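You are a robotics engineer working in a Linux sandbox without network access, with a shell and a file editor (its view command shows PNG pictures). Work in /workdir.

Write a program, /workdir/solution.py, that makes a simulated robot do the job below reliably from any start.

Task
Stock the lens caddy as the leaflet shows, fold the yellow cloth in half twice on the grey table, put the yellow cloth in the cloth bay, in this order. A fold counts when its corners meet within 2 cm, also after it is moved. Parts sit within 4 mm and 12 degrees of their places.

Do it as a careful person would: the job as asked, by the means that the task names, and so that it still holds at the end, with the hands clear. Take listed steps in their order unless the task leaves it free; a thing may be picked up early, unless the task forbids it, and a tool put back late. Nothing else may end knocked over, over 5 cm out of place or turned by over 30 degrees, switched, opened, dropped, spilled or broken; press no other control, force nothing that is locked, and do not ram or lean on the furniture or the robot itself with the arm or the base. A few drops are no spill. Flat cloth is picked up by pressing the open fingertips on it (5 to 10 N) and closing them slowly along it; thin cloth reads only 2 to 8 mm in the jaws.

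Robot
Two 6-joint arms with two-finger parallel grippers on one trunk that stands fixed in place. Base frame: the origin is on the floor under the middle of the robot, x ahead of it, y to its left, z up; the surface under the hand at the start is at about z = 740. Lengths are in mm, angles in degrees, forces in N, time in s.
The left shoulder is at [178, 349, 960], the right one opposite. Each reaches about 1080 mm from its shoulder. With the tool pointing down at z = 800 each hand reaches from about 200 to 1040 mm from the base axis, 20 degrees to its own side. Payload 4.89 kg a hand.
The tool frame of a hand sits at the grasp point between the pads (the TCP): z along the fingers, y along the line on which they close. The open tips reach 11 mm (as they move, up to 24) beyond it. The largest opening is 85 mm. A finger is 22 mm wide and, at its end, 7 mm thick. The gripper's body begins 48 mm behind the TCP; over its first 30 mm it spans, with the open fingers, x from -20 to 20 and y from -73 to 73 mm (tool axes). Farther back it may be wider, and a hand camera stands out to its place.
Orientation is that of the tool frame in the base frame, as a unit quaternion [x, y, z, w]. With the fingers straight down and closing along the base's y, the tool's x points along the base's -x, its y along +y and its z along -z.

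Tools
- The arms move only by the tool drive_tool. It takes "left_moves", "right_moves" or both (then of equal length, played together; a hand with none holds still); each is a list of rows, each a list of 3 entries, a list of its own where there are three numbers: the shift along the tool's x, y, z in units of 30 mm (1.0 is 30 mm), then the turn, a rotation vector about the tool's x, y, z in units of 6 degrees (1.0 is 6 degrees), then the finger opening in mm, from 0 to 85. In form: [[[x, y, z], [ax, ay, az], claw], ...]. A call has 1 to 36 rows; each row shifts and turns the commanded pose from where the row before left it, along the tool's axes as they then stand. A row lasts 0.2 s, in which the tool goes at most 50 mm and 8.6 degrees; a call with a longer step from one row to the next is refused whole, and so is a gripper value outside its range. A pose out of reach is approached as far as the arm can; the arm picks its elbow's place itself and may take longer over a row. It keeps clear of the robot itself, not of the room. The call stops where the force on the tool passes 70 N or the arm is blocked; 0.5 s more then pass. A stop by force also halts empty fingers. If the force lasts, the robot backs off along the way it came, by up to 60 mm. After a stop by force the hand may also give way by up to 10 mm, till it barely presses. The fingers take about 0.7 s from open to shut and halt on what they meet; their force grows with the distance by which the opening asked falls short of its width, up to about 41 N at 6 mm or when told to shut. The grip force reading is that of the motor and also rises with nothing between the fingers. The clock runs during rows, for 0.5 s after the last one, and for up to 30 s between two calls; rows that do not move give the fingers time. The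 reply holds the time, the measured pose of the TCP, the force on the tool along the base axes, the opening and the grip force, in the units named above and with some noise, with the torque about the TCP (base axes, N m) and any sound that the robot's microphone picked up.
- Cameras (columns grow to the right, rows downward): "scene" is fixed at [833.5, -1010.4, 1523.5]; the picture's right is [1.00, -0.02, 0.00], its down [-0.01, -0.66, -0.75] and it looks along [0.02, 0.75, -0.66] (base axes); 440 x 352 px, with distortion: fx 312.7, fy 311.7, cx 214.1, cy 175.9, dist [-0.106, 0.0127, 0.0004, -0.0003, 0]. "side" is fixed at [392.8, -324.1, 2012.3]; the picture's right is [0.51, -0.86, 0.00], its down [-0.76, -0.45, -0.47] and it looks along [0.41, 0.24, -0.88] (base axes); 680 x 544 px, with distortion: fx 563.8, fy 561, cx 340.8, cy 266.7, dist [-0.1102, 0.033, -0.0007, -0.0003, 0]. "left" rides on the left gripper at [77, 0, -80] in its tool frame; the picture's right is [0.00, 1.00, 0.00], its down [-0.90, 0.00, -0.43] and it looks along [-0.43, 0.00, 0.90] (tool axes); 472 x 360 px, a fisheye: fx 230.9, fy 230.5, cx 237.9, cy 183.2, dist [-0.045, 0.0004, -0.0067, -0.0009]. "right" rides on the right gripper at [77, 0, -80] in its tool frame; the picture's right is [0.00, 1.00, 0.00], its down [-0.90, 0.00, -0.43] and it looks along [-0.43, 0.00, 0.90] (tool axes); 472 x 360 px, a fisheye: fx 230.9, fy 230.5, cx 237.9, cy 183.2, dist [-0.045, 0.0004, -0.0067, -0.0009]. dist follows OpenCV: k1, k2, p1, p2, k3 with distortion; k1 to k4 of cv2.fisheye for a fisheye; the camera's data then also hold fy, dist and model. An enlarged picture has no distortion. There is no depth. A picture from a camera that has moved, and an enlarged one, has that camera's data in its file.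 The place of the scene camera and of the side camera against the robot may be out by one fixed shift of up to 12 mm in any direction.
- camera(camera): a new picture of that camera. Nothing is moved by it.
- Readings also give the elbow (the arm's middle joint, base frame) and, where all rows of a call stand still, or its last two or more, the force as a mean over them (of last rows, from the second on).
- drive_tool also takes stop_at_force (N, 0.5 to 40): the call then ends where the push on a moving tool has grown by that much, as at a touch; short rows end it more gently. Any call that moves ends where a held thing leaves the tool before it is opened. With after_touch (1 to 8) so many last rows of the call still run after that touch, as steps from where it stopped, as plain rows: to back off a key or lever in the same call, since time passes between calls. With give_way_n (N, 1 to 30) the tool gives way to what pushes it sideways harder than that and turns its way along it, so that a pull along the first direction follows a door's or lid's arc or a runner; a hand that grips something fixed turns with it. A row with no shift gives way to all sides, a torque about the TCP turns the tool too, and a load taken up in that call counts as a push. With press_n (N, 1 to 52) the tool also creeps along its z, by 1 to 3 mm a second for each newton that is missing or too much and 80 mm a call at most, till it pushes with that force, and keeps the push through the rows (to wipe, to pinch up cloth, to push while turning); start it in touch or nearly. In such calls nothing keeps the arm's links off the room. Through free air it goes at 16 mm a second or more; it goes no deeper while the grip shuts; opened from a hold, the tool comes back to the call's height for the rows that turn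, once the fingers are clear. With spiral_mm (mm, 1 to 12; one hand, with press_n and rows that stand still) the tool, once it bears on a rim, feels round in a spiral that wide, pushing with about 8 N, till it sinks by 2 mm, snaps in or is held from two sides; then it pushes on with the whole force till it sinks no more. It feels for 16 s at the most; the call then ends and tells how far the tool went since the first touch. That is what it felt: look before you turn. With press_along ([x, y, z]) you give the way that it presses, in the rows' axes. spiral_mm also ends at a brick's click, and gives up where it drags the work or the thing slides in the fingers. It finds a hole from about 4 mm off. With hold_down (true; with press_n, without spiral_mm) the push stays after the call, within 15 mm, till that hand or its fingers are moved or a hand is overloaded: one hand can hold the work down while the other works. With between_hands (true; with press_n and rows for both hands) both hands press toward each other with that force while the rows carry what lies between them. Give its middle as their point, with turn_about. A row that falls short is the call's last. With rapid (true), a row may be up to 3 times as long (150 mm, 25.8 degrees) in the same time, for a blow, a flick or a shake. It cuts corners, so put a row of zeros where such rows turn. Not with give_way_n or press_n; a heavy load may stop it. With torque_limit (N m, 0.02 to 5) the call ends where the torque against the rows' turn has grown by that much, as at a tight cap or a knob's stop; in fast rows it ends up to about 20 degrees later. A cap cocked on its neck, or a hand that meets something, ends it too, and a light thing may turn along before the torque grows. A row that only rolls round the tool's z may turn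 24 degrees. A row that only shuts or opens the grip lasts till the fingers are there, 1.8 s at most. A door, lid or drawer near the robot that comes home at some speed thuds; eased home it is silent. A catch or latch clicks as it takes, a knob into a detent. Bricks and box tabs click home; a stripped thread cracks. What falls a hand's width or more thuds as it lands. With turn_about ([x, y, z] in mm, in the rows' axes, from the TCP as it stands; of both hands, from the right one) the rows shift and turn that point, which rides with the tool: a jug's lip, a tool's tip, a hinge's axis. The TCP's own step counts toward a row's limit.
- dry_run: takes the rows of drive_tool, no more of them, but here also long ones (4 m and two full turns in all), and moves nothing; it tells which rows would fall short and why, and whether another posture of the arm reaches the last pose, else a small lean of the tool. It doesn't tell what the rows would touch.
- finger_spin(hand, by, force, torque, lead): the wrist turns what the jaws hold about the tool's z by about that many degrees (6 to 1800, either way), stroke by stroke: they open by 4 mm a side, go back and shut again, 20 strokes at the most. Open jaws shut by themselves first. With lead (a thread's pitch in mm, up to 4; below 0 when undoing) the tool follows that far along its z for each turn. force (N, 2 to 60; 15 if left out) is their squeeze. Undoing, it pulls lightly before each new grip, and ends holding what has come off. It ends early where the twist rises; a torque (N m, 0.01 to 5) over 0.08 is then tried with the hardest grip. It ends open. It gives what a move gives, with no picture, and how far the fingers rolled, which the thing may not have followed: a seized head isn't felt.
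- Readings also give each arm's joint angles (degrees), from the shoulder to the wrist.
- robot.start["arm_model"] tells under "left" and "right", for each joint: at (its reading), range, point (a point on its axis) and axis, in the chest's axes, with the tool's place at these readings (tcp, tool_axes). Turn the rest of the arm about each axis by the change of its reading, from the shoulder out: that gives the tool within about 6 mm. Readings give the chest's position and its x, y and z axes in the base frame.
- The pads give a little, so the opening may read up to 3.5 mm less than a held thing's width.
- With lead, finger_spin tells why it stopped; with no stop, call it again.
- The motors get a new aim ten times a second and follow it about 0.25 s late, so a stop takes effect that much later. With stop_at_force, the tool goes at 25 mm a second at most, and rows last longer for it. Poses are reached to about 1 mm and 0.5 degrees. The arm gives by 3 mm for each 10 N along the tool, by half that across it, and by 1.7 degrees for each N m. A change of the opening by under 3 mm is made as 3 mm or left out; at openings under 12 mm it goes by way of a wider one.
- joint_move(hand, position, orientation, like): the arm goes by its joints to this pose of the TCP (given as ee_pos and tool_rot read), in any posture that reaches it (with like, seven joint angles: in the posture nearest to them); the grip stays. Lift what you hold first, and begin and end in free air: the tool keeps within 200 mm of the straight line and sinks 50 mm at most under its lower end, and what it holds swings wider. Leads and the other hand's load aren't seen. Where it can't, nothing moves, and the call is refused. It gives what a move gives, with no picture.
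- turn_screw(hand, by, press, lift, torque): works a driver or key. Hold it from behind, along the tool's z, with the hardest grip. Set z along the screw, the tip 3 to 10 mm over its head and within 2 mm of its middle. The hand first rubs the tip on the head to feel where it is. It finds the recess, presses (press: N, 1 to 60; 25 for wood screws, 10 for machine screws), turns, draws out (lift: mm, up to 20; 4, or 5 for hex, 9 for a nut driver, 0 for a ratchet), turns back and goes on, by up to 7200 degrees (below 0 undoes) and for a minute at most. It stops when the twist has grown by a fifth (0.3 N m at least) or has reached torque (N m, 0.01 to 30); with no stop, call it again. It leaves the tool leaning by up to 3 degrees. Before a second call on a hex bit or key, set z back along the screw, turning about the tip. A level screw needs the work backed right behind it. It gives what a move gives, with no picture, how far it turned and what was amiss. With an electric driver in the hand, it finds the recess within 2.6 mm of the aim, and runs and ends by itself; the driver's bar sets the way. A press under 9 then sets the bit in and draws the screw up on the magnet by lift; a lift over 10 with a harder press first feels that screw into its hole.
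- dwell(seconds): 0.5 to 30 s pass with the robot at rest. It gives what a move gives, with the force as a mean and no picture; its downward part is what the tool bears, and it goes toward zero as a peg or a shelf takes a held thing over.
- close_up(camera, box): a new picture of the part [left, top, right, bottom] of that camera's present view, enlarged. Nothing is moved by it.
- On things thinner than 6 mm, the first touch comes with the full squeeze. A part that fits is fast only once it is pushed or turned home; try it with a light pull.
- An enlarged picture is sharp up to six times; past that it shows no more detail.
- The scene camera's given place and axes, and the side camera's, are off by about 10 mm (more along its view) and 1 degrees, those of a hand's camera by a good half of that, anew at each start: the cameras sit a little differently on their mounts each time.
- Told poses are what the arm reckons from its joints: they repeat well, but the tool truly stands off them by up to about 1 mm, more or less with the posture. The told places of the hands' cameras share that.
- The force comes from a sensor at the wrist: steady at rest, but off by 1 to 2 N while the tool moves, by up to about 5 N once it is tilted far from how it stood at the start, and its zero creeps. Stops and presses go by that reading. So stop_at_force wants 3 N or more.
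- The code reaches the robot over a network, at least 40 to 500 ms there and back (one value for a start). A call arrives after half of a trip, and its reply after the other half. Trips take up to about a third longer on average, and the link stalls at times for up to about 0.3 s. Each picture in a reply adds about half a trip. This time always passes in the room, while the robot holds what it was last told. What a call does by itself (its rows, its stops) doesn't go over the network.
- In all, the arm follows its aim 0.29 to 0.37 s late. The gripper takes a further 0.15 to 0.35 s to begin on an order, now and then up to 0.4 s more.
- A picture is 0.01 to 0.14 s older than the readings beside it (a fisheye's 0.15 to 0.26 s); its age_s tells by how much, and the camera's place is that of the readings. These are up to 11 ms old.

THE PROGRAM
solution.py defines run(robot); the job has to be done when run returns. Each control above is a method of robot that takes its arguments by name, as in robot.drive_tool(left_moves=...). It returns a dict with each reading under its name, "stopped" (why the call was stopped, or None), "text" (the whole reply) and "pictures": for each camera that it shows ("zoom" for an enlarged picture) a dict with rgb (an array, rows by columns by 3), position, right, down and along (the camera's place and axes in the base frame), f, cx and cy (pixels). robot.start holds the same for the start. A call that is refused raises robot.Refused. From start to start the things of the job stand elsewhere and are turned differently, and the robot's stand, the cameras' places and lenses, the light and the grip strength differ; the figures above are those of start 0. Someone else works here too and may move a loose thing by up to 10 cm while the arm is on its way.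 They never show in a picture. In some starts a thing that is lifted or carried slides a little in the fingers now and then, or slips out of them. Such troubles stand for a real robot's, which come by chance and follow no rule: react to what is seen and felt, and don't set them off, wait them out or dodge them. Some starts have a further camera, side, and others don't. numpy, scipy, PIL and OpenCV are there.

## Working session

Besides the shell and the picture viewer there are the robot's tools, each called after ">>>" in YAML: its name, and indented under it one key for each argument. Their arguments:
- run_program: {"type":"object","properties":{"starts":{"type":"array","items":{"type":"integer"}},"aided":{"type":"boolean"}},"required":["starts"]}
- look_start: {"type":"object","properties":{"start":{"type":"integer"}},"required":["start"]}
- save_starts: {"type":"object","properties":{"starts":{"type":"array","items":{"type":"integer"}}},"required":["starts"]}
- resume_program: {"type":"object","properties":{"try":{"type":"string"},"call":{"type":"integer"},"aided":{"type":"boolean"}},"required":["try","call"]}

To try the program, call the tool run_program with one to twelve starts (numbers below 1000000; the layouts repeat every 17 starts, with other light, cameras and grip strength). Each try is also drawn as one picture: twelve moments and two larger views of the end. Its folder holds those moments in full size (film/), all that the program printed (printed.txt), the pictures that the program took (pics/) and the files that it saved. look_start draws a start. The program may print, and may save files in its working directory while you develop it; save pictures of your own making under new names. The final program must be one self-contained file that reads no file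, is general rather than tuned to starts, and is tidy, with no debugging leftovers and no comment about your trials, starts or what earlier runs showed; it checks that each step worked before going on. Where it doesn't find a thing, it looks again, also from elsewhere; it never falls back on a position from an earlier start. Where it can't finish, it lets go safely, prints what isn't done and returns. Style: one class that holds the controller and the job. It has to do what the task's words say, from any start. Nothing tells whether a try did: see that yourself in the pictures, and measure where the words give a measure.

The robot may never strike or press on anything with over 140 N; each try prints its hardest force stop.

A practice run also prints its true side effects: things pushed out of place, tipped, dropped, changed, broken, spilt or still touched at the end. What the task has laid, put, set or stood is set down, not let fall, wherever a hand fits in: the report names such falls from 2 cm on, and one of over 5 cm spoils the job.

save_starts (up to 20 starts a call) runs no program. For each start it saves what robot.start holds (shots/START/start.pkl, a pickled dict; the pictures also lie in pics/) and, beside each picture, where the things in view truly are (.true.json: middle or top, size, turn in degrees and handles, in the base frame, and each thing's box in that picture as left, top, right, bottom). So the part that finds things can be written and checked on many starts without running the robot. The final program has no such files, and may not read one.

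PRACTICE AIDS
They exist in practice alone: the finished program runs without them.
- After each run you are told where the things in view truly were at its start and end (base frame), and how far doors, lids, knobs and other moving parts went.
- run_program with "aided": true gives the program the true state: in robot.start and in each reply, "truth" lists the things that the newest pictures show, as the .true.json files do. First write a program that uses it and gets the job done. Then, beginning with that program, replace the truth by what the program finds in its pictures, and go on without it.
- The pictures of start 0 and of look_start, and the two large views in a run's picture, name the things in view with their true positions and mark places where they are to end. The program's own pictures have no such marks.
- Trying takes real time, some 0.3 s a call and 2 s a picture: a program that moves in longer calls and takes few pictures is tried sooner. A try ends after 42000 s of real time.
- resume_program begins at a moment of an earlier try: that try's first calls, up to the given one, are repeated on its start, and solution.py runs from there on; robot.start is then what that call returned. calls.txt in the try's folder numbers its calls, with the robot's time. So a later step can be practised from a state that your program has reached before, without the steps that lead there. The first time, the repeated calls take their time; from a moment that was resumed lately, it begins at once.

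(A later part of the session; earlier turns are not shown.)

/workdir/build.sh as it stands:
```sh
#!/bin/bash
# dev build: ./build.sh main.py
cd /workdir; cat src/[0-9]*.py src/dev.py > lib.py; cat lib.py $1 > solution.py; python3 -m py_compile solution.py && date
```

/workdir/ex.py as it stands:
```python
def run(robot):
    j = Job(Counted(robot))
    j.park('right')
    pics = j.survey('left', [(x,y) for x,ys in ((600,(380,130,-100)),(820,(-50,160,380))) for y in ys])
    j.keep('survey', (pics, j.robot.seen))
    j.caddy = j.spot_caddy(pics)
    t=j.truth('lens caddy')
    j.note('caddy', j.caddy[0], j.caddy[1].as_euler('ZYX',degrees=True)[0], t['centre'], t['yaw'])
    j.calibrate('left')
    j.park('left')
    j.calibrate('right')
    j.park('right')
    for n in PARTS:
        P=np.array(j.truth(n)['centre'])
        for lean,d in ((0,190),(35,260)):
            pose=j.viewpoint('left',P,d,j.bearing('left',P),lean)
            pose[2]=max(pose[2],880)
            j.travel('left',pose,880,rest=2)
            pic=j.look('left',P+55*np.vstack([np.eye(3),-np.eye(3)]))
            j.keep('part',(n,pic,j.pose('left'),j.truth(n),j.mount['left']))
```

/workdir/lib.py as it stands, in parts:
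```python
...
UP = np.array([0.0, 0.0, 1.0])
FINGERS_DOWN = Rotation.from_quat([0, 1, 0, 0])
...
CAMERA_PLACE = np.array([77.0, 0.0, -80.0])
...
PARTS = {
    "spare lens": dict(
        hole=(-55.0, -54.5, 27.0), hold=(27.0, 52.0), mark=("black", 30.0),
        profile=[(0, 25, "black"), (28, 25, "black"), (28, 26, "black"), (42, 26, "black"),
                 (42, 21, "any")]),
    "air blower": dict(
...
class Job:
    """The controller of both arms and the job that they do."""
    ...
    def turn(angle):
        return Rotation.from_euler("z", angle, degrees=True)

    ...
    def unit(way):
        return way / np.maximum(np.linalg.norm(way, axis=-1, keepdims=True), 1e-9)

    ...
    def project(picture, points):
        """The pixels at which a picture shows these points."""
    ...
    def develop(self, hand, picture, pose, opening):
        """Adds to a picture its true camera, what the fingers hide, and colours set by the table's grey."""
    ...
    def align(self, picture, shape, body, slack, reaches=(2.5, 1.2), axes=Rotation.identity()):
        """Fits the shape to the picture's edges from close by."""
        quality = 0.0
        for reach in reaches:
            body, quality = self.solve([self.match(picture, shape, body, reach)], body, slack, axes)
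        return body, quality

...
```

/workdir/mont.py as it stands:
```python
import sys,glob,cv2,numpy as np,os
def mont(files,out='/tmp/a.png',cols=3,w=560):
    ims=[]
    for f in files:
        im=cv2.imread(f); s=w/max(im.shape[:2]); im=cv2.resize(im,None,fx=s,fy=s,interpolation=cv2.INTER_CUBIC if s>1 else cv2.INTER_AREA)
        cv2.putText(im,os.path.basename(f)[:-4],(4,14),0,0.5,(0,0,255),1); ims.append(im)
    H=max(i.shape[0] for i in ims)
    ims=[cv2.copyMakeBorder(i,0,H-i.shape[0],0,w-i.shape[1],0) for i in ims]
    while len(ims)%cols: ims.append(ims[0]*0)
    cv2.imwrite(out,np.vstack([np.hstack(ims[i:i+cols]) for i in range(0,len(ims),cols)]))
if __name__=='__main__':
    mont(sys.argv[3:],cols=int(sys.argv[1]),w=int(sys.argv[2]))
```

```bash
cd /workdir; cat runs/006*/log.txt | cut -c1-150
```

```text
    0   22.1 c13  caddy [883.9,133.0,740.0] -105.83 [888.0, 132.0, 754.0] -106.00
    9   25.4 c15 n002 calibration view left [821.7,152.9,1008.0,-9.8,0.0,0.0] 0.99 [879.6,132.4,747.9]
   22   30.7 c17 n003 calibration view left [775.8,126.0,899.7,-129.8,0.0,0.0] 0.95 [893.9,137.1,748.6]
   30   34.4 c19 n004 calibration view left [807.8,138.4,1017.9,-69.8,0.0,0.0] 0.98 [885.4,138.5,747.9]
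   38   38.1 c21 n005 calibration view left [841.0,149.6,894.8,-9.8,0.0,0.0] 0.99 [880.0,132.9,747.8]
   46   42.1 c23 n006 calibration view left [810.7,173.1,1017.9,60.2,0.0,0.0] 0.98 [883.2,123.7,746.6]
   54   45.9 c25 n007 calibration view left [781.2,190.7,899.7,120.2,0.0,0.0] 0.91 [892.1,123.9,746.9]
   54   45.9 c25  calibration left [-1.0,3.7,10.9,-0.1,-0.0,0.7] 0.97 [887.9,130.1,740.0] -106.55
   71   55.8 c28 n009 calibration view right [772.9,125.7,1005.1,29.4,14.8,2.1] 0.97 [891.0,129.1,737.2]
   82   61.5 c30 n010 calibration view right [795.6,107.8,897.0,-90.6,-3.1,3.9] 0.96 [884.2,130.9,737.5]
   89   65.4 c32 n011 calibration view right [787.0,117.7,1015.3,-30.6,3.7,9.3] 0.98 [887.3,127.5,737.2]
   95   69.5 c34 n012 calibration view right [812.5,153.0,900.7,29.4,14.8,2.1] 0.97 [890.6,128.4,736.6]
  101   74.0 c36 n013 calibration view right [767.2,146.6,1015.6,99.4,4.7,-8.8] 0.99 [891.6,133.6,735.7]
  107   78.2 c38 n014 calibration view right [759.0,161.2,897.4,159.4,-2.6,-4.2] 0.96 [889.2,135.8,737.1]
  107   78.2 c38  calibration right [5.1,2.1,-2.3,0.3,-0.2,-0.2] 0.97 [888.2,131.6,740.0] -105.57
    0   20.8 c13  caddy [829.9,31.4,740.0] -145.89 [828.0, 35.0, 754.0] -146.00
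   10   24.5 c15 n002 calibration view left [802.0,97.6,1008.0,-13.9,0.0,0.0] 0.99 [827.7,33.0,734.6]
   23   29.9 c17 n003 calibration view left [754.2,74.1,899.7,-133.9,0.0,0.0] 0.96 [828.4,35.2,735.2]
   32   33.8 c19 n004 calibration view left [787.0,84.2,1017.9,-73.9,0.0,0.0] 0.98 [827.3,33.6,735.4]
   41   37.7 c21 n005 calibration view left [820.9,92.9,894.8,-13.9,0.0,0.0] 0.97 [827.7,33.4,734.8]
   49   41.8 c23 n006 calibration view left [792.4,118.5,1017.9,56.1,0.0,0.0] 0.98 [829.5,33.4,732.8]
   57   45.6 c25 n007 calibration view left [764.3,138.2,899.7,116.1,0.0,0.0] 0.95 [829.7,33.4,734.9]
   57   45.6 c25  calibration left [0.3,3.9,-4.2,0.2,0.3,-0.3] 0.97 [829.2,34.3,740.0] -145.74
   74   55.4 c28 n009 calibration view right [764.7,89.8,1007.9,27.5,9.9,1.5] 0.99 [823.1,28.8,732.1]
   86   61.0 c30 n010 calibration view right [779.0,65.8,899.7,-92.5,0.0,0.0] 0.94 [827.7,42.6,734.0]
   93   65.0 c32 n011 calibration view right [779.0,82.0,1017.5,-32.5,1.8,4.7] 0.98 [819.7,36.4,733.7]
   99   69.1 c34 n012 calibration view right [797.6,110.3,899.7,27.5,9.9,1.5] 0.98 [823.2,29.2,733.1]
  104   73.5 c36 n013 calibration view right [760.3,111.4,1017.7,97.5,2.4,-4.4] 0.96 [833.8,25.8,733.8]
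  110   77.6 c38 n014 calibration view right [744.2,120.6,899.7,157.5,0.0,0.0] 0.91 [837.8,33.0,734.3]
  111   77.6 c38  calibration right [-0.1,8.6,-1.8,-0.3,0.9,-1.4] 0.94 [831.3,35.5,740.0] -143.96
    0   19.0 c13  caddy [832.5,199.8,740.0] 175.91 [835.0, 209.0, 754.0] 176.00
    7   21.5 c15 n002 calibration view left [859.5,285.6,1008.1,-0.0,0.0,0.0] 0.98 [831.4,207.7,743.1]
   20   26.5 c17 n003 calibration view left [818.8,251.3,899.7,-120.0,0.0,0.0] 0.94 [834.5,212.5,745.0]
   28   30.0 c19 n004 calibration view left [848.2,268.9,1017.9,-60.0,0.0,0.0] 0.99 [831.0,211.3,744.2]
   35   33.4 c21 n005 calibration view left [879.1,285.5,894.8,-0.0,0.0,0.0] 0.98 [831.4,206.8,744.5]
   45   37.0 c23 n006 calibration view left [845.2,303.6,1017.9,70.0,0.0,0.0] 0.96 [835.2,205.0,744.2]
   53   40.5 c25 n007 calibration view left [813.2,315.9,899.7,130.0,0.0,0.0] 0.92 [838.3,207.4,745.4]
   53   40.5 c25  calibration left [2.8,0.1,6.2,-0.1,-0.3,0.4] 0.96 [834.0,208.7,740.0] 175.33
   73   50.6 c28 n009 calibration view right [780.4,235.2,993.9,35.2,24.8,3.2] 0.97 [841.1,210.5,739.0]
   78   53.2 c30 n010 calibration view right [793.0,216.0,900.2,-84.8,-15.1,19.9] 0.97 [841.4,208.0,738.4]
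   85   56.8 c32 n011 calibration view right [780.5,212.4,997.4,-24.8,9.7,23.1] 0.98 [839.6,204.1,736.3]
   93   61.3 c34 n012 calibration view right [812.8,262.2,894.0,35.2,34.7,4.4] 0.94 [840.0,210.1,740.7]
  101   66.1 c36 n013 calibration view right [755.3,242.1,998.1,105.2,11.5,-22.2] 0.97 [834.8,216.0,739.1]
  106   70.2 c38 n014 calibration view right [758.9,256.3,901.1,165.2,-13.5,-21.0] 0.94 [828.4,212.4,737.7]
  106   70.2 c38  calibration right [2.0,-3.7,-3.7,0.3,0.2,-0.3] 0.96 [834.1,208.0,740.0] 175.88
    0   20.5 c13  caddy [737.7,68.1,740.0] -134.34 [741.0, 44.0, 754.0] -82.00
   10   24.0 c15 n002 calibration view left [696.4,123.1,1008.1,-14.0,0.0,0.0] 0.24 [724.5,63.8,741.0]
   23   29.3 c17 n003 calibration view left [648.6,99.7,899.7,-134.0,0.0,0.0] 0.21 [726.5,72.8,742.2]
   31   33.0 c19 n004 calibration view left [681.4,109.7,1017.9,-74.0,0.0,0.0] 0.20 [726.9,67.9,746.4]
   39   36.8 c21 n005 calibration view left [715.4,118.4,894.8,-14.0,0.0,0.0] 0.27 [763.7,82.6,744.7]
   47   40.6 c23 n006 calibration view left [686.9,144.1,1017.9,56.0,0.0,0.0] 0.20 [725.7,57.6,740.2]
   56   44.4 c25 n007 calibration view left [658.8,163.8,899.7,116.0,0.0,0.0] 0.22 [730.5,59.2,738.2]
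   74   53.9 c28 n008 calibration view right [693.8,139.3,1008.1,32.3,0.0,0.0] 0.30 [751.0,77.1,737.9]
   84   59.3 c30 n009 calibration view right [677.7,88.6,899.7,-87.7,0.0,0.0] 0.26 [747.2,94.5,739.4]
   90   63.0 c32 n010 calibration view right [693.1,119.2,1017.9,-27.7,0.0,0.0] 0.31 [756.5,85.1,730.6]
   96   66.7 c34 n011 calibration view right [710.3,149.8,894.8,32.3,0.0,0.0] 0.24 [750.9,77.3,741.4]
  101   70.6 c36 n012 calibration view right [672.1,146.9,1017.9,102.3,0.0,0.0] 0.25 [763.6,83.0,744.6]
  107   74.3 c38 n013 calibration view right [638.4,140.2,899.7,162.3,0.0,0.0] 0.27 [735.3,62.6,742.3]
```

```bash
cd /workdir; cd runs/006_start9; sed -n '36,62p' calls.txt | tr '\n' ';'; ls film; cd ../..; python3 - <<'EOF'
import pickle,glob,sys
from lib import *
np.set_printoptions(precision=1,suppress=True,linewidth=200)
for f in sorted(glob.glob('runs/006_start9/k*part.pkl')):
    n,pic,pose,t,m=pickle.load(open(f,'rb')); print(n,pose,t['centre'])
EOF
python3 mont.py 4 400 runs/006_start9/film/{08,09,10,11}*  $(ls runs/006_start9/pics/*left.png | tail -6)
```

```text
36 70.8 s close_up;37 74.3 s drive_tool;38 74.5 s close_up;39 80.2 s drive_tool;40 85.1 s drive_tool;41 85.3 s close_up;42 88.1 s drive_tool;43 88.3 s close_up;44 92.3 s drive_tool;45 92.5 s close_up;46 95.3 s drive_tool;47 95.7 s close_up;48 98.7 s drive_tool;49 98.9 s close_up;50 101.7 s drive_tool;51 101.9 s close_up;52 104.6 s drive_tool;53 105.9 s drive_tool;54 106.1 s close_up;55 108.7 s drive_tool;56 108.9 s close_up;57 111.9 s drive_tool;58 112.1 s close_up;59 114.9 s drive_tool;60 115.1 s close_up;61 117.9 s drive_tool;62 118.1 s close_up;00_0s.png
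01_11s.png
02_17s.png
03_29s.png
04_44s.png
05_59s.png
06_67s.png
07_80s.png
08_92s.png
09_105s.png
10_112s.png
11_118s.png
spare lens [ 589.1 -187.5  880.8  -39.2   -0.1   -0. ] [555.0, -159.0, 761.0]
spare lens [ 498.1 -111.5  924.6  -39.5   35.2   -0.1] [555.0, -159.0, 761.0]
air blower [773.5 276.3 896.   -0.6  -0.2  -0. ] [729.0, 277.0, 789.0]
air blower [654.6 278.7 951.7  -1.2  35.4   0.3] [729.0, 277.0, 789.0]
wipes tin [751.5 202.3 879.7  -6.9  -0.1  -0.2] [707.0, 208.0, 768.0]
wipes tin [633.1 216.6 931.1  -6.7  34.8   0.1] [707.0, 208.0, 768.0]
lens fluid bottle [901.7 195.1 947.3  -5.2   4.    0.2] [884.0, 200.0, 780.0]
lens fluid bottle [811.3 208.6 946.7  -6.1  34.4  -0. ] [884.0, 200.0, 780.0]
swab tube [578.5 219.1 884.2  -7.5   0.1   0. ] [534.0, 224.0, 778.0]
swab tube [460.2 233.2 940.9  -7.4  35.   -0.1] [534.0, 224.0, 778.0]
lens brush [522.6 191.4 885.2 -11.4   0.1   0.2] [479.0, 200.0, 778.0]
```

View /tmp/a.png

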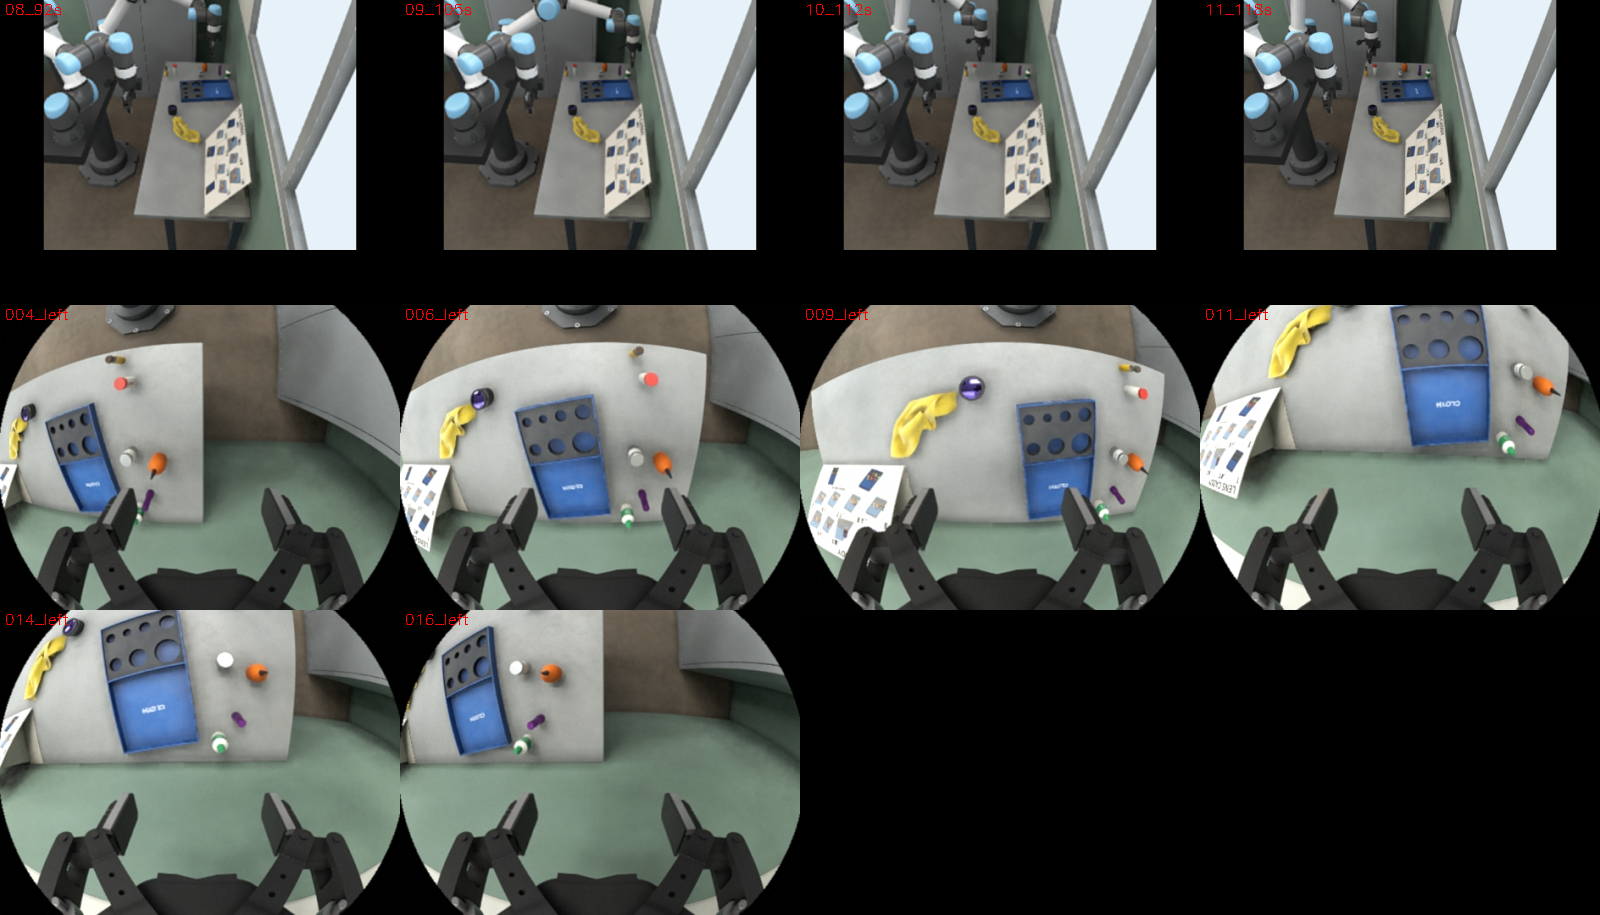

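```bash
cd /workdir; python3 - <<'EOF'
import pickle,json,cv2,numpy as np
ims=[]
for s,cam in ((0,'side'),(1,'side'),(6,'side'),(7,'side')):
    st=pickle.load(open(f'shots/{s}/start.pkl','rb')); p=st['pictures'][cam]
    T={t['name']:t for t in json.load(open(f'shots/{s}/pics/000_{cam}.true.json'))['things']}; c=np.array(T['grey table']['top'])
    A=np.array([p['right'],p['down'],p['along']]); K=np.array([[p['f'],0,p['cx']],[0,p['fy'],p['cy']],[0,0,1]])
    im=p['rgb'][...,::-1].copy()
    def line(dx,z,col,y0=-900,y1=700):
        P=np.array([[c[0]+242+dx,c[1]+y,z] for y in np.linspace(y0,y1,60)]); q=(P-p['position'])@A.T; q=q[(q[:,2]>200)&(np.abs(q[:,:2]).max(1)<q[:,2])]
        u=cv2.projectPoints(q,np.zeros(3),np.zeros(3),K,p['dist'])[0][:,0]
        for a in u: cv2.circle(im,(int(a[0]),int(a[1])),1,col,-1)
    line(0,740,(0,0,255)); line(20,1100,(255,0,0)); line(0,1200,(0,255,0)); line(20,1200,(255,0,255))
    ims.append(cv2.resize(im,(680,544)))
cv2.imwrite('/tmp/a.png',np.vstack([np.hstack(ims[:2]),np.hstack(ims[2:])]))
EOF
```

```text
(no output)
```

View /tmp/a.png

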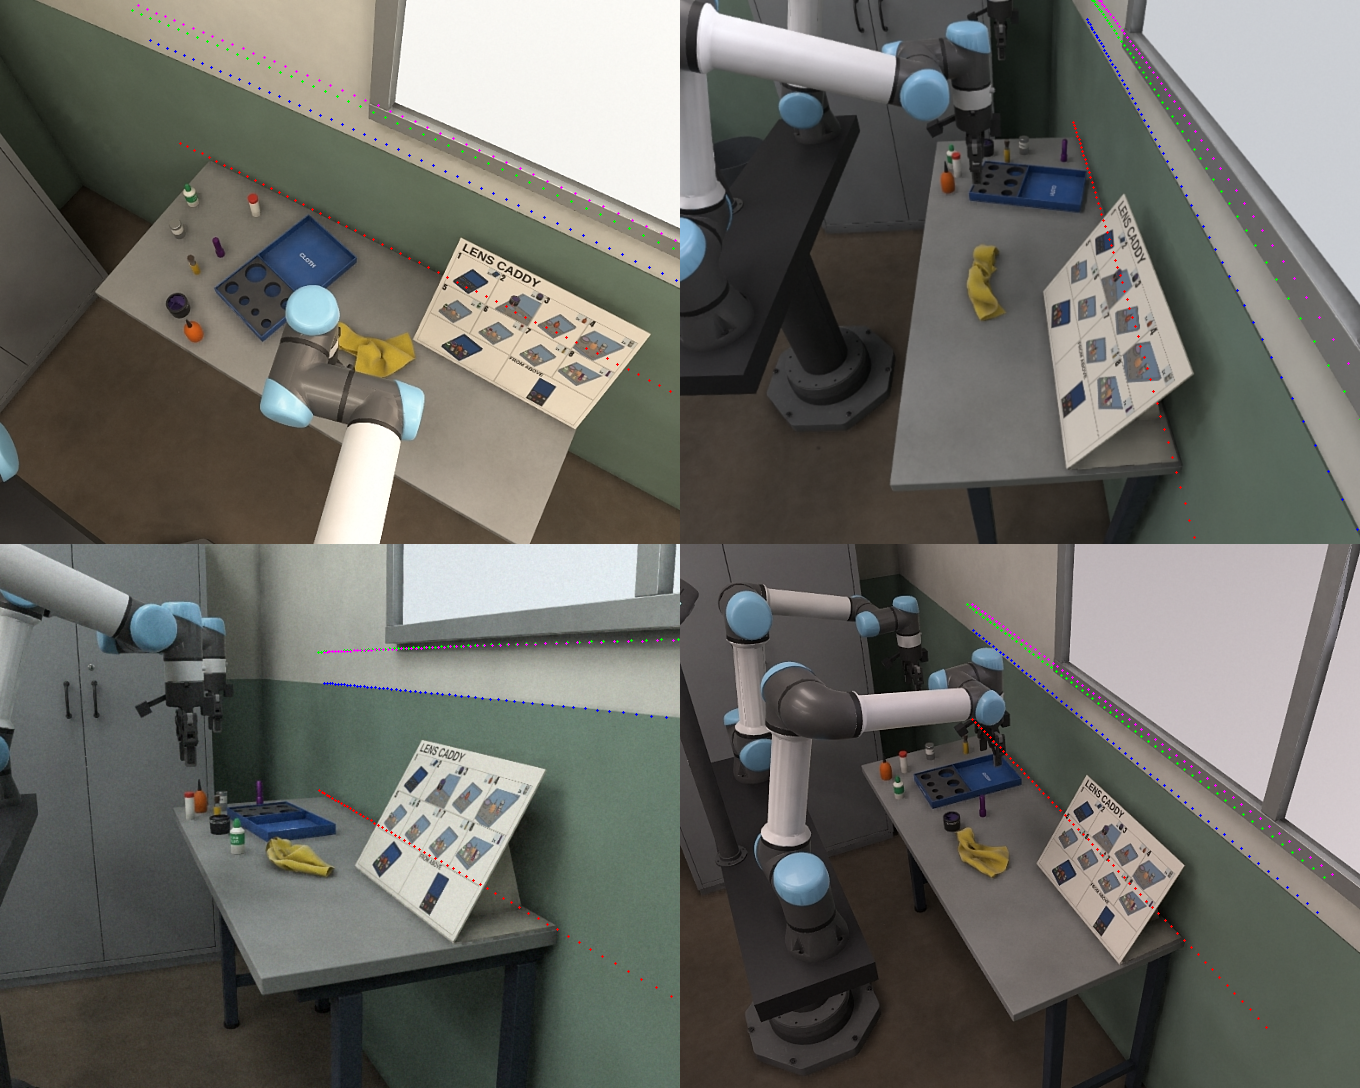

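```bash
cd /workdir; cat > src/40_shapes.py <<'EOF'
    # ---------------------------------------------------------- seeing the parts

    def part_shape(self, name):
        """The function that gives a part's visible edges and colour patches in a picture."""
        profile = PARTS[name]["profile"]
        heights = np.array([0.0] + [point[0] for point in profile] + [profile[-1][0]])
        radii = np.array([0.0] + [point[1] for point in profile] + [0.0])
        colours = [profile[0][2]] + [point[2] for point in profile]
        slopes = self.unit(np.stack([np.diff(radii), np.diff(heights)], -1))
        angle = np.linspace(0, 2 * np.pi, 36, endpoint=False)
        ring = np.stack([np.cos(angle), np.sin(angle), 0 * angle], -1)

        def shape(picture, body):
            eye = body[1].inv().apply(picture["eye"] - body[0])

            def visible(points):
                rays = points[:, None] + np.arange(2, 80, 2.0)[:, None] * self.unit(eye - points)[:, None]
                solid = np.interp(rays[..., 2], heights, radii, left=-1, right=-1)
                return ~(np.hypot(rays[..., 0], rays[..., 1]) < solid - 0.25).any(1)

            facing = [np.sum((dz * ring - dr * UP) * (eye - radii[k] * ring - heights[k] * UP), -1) > 0
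                      for k, (dr, dz) in enumerate(slopes)]
            points, tangents, patches = [], [], {}
            for k, (dr, dz) in enumerate(slopes):
                if k:
                    marked = colours[k] != colours[k - 1]
                    rim = (facing[k] != facing[k - 1]) | (facing[k] & marked)
                    rim &= np.arange(len(ring)) % (1 if radii[k] > 10 else 2) == 0
                    points.append(radii[k] * ring[rim] + heights[k] * UP)
                    tangents.append(np.cross(UP, ring[rim]))
                length = np.hypot(radii[k + 1] - radii[k], heights[k + 1] - heights[k])
                steps = (np.arange(int(length / 3)) + 0.5)[:, None] * length / max(int(length / 3), 1)
                graze = (radii[k] + dr / max(dz, 1e-6) * (eye[2] - heights[k])) / np.hypot(*eye[:2])
                for sign in (-1, 1) if abs(graze) < 1 else ():
                    out = self.turn(sign * np.degrees(np.arccos(graze))).apply(self.unit(eye * [1, 1, 0]))
                    points.append((radii[k] + steps * dr) * out + (heights[k] + steps * dz) * UP)
                    tangents.append(np.tile(dr * out + dz * UP, (len(steps), 1)))
                for step in steps[1::2, 0]:
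                    patch = (radii[k] + step * dr) * ring[facing[k]][1::3] + (heights[k] + step * dz) * UP
                    patches.setdefault(colours[k], []).extend(patch[visible(patch)])
            points, tangents = np.concatenate(points), np.concatenate(tangents)
            shown = visible(points)
            patches = {colour: np.array(patch) for colour, patch in patches.items() if len(patch) > 3}
            return points[shown], tangents[shown], patches

        return shape

EOF
./build.sh ex.py; cat > devlib.py <<'EOF'
import pickle,glob,sys
from lib import *
np.set_printoptions(precision=2,suppress=True,linewidth=200)
def job(s=0):
    class R: Refused=Exception
    r=R(); r.start=pickle.load(open(f'/workdir/shots/{s%17}/start.pkl','rb')); j=Job(r); j.note=lambda *a,**k:None; j.keep=lambda *a,**k:None; return j
def redevelop(j,pic,opening=85,mount=None):
    h=pic['hand']
    if mount is not None: j.mount[h]=np.array(mount)
    A=np.array([pic['right'],pic['down'],pic['along']]).T
    A0=np.array([[0,1,0],[-.9031,0,-.4294],[-.4294,0,.9031]]).T
    R=Rotation.from_matrix(A@A0.T); p=pic['position']-R.apply(CAMERA_PLACE)
    y,pi,ro=(R*FINGERS_DOWN.inv()).as_euler('ZYX',degrees=True); j.skews[h]=[]
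    return j.develop(h,{k:v for k,v in pic.items() if k not in ('eye','axes')},np.r_[p,y,-pi,ro],pic.get('opening',opening))
def draw(j,pic,shape,body,k=1):
    im=cv2.resize(pic['rgb'],None,fx=k,fy=k,interpolation=cv2.INTER_CUBIC); pts,_,_=shape(pic,body)
    for u in (j.project(pic,body[0]+body[1].apply(pts))+.5)*k-.5: cv2.circle(im,(int(u[0]*16),int(u[1]*16)),14,(255,0,255),-1,cv2.LINE_AA,4)
    return im
def grid(ims,cols,out='/tmp/a.png'):
    ims=list(ims); H=max(i.shape[0] for i in ims); W=max(i.shape[1] for i in ims)
    ims=[cv2.copyMakeBorder(np.ascontiguousarray(i),0,H-i.shape[0],0,W-i.shape[1],0) for i in ims]
    while len(ims)%cols: ims.append(ims[0]*0)
    cv2.imwrite(out,np.vstack([np.hstack(ims[i:i+cols]) for i in range(0,len(ims),cols)])[...,::-1])
EOF
cat > t1.py <<'EOF'
from devlib import *
j=job(3); ims=[]
for f in sorted(glob.glob('runs/006_start3/k*part.pkl'))[1::2]:
    n,pic,pose,t,m=pickle.load(open(f,'rb')); pic=redevelop(j,pic,mount=m)
    body=(np.array([*t['centre'][:2],740.]),Rotation.identity()); sh=j.part_shape(n)
    b,q=j.align(pic,sh,body,[2,2,0,0,0,0]); print(n,b[0]-body[0],q)
    im=draw(j,pic,sh,b,2); c=(j.project(pic,t['centre'])*2).astype(int); ims.append(cv2.getRectSubPix(im,(440,640),(float(c[0]),float(c[1]))))
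grid(ims,4)
EOF
python3 t1.py
```

```text
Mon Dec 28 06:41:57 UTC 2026
spare lens [ 0.98 -0.46  0.  ] 0.8688524590163934
air blower [2.99 1.47 0.  ] 0.5495495495495496
wipes tin [ 0.25 -0.55  0.  ] 0.6639344262295082
lens fluid bottle [1.82 0.64 0.  ] 0.672
swab tube [1.05 0.38 0.  ] 0.9646017699115044
lens brush [1.79 0.45 0.  ] 0.8636363636363636
inspection torch [1.18 0.87 0.  ] 0.7037037037037037
```

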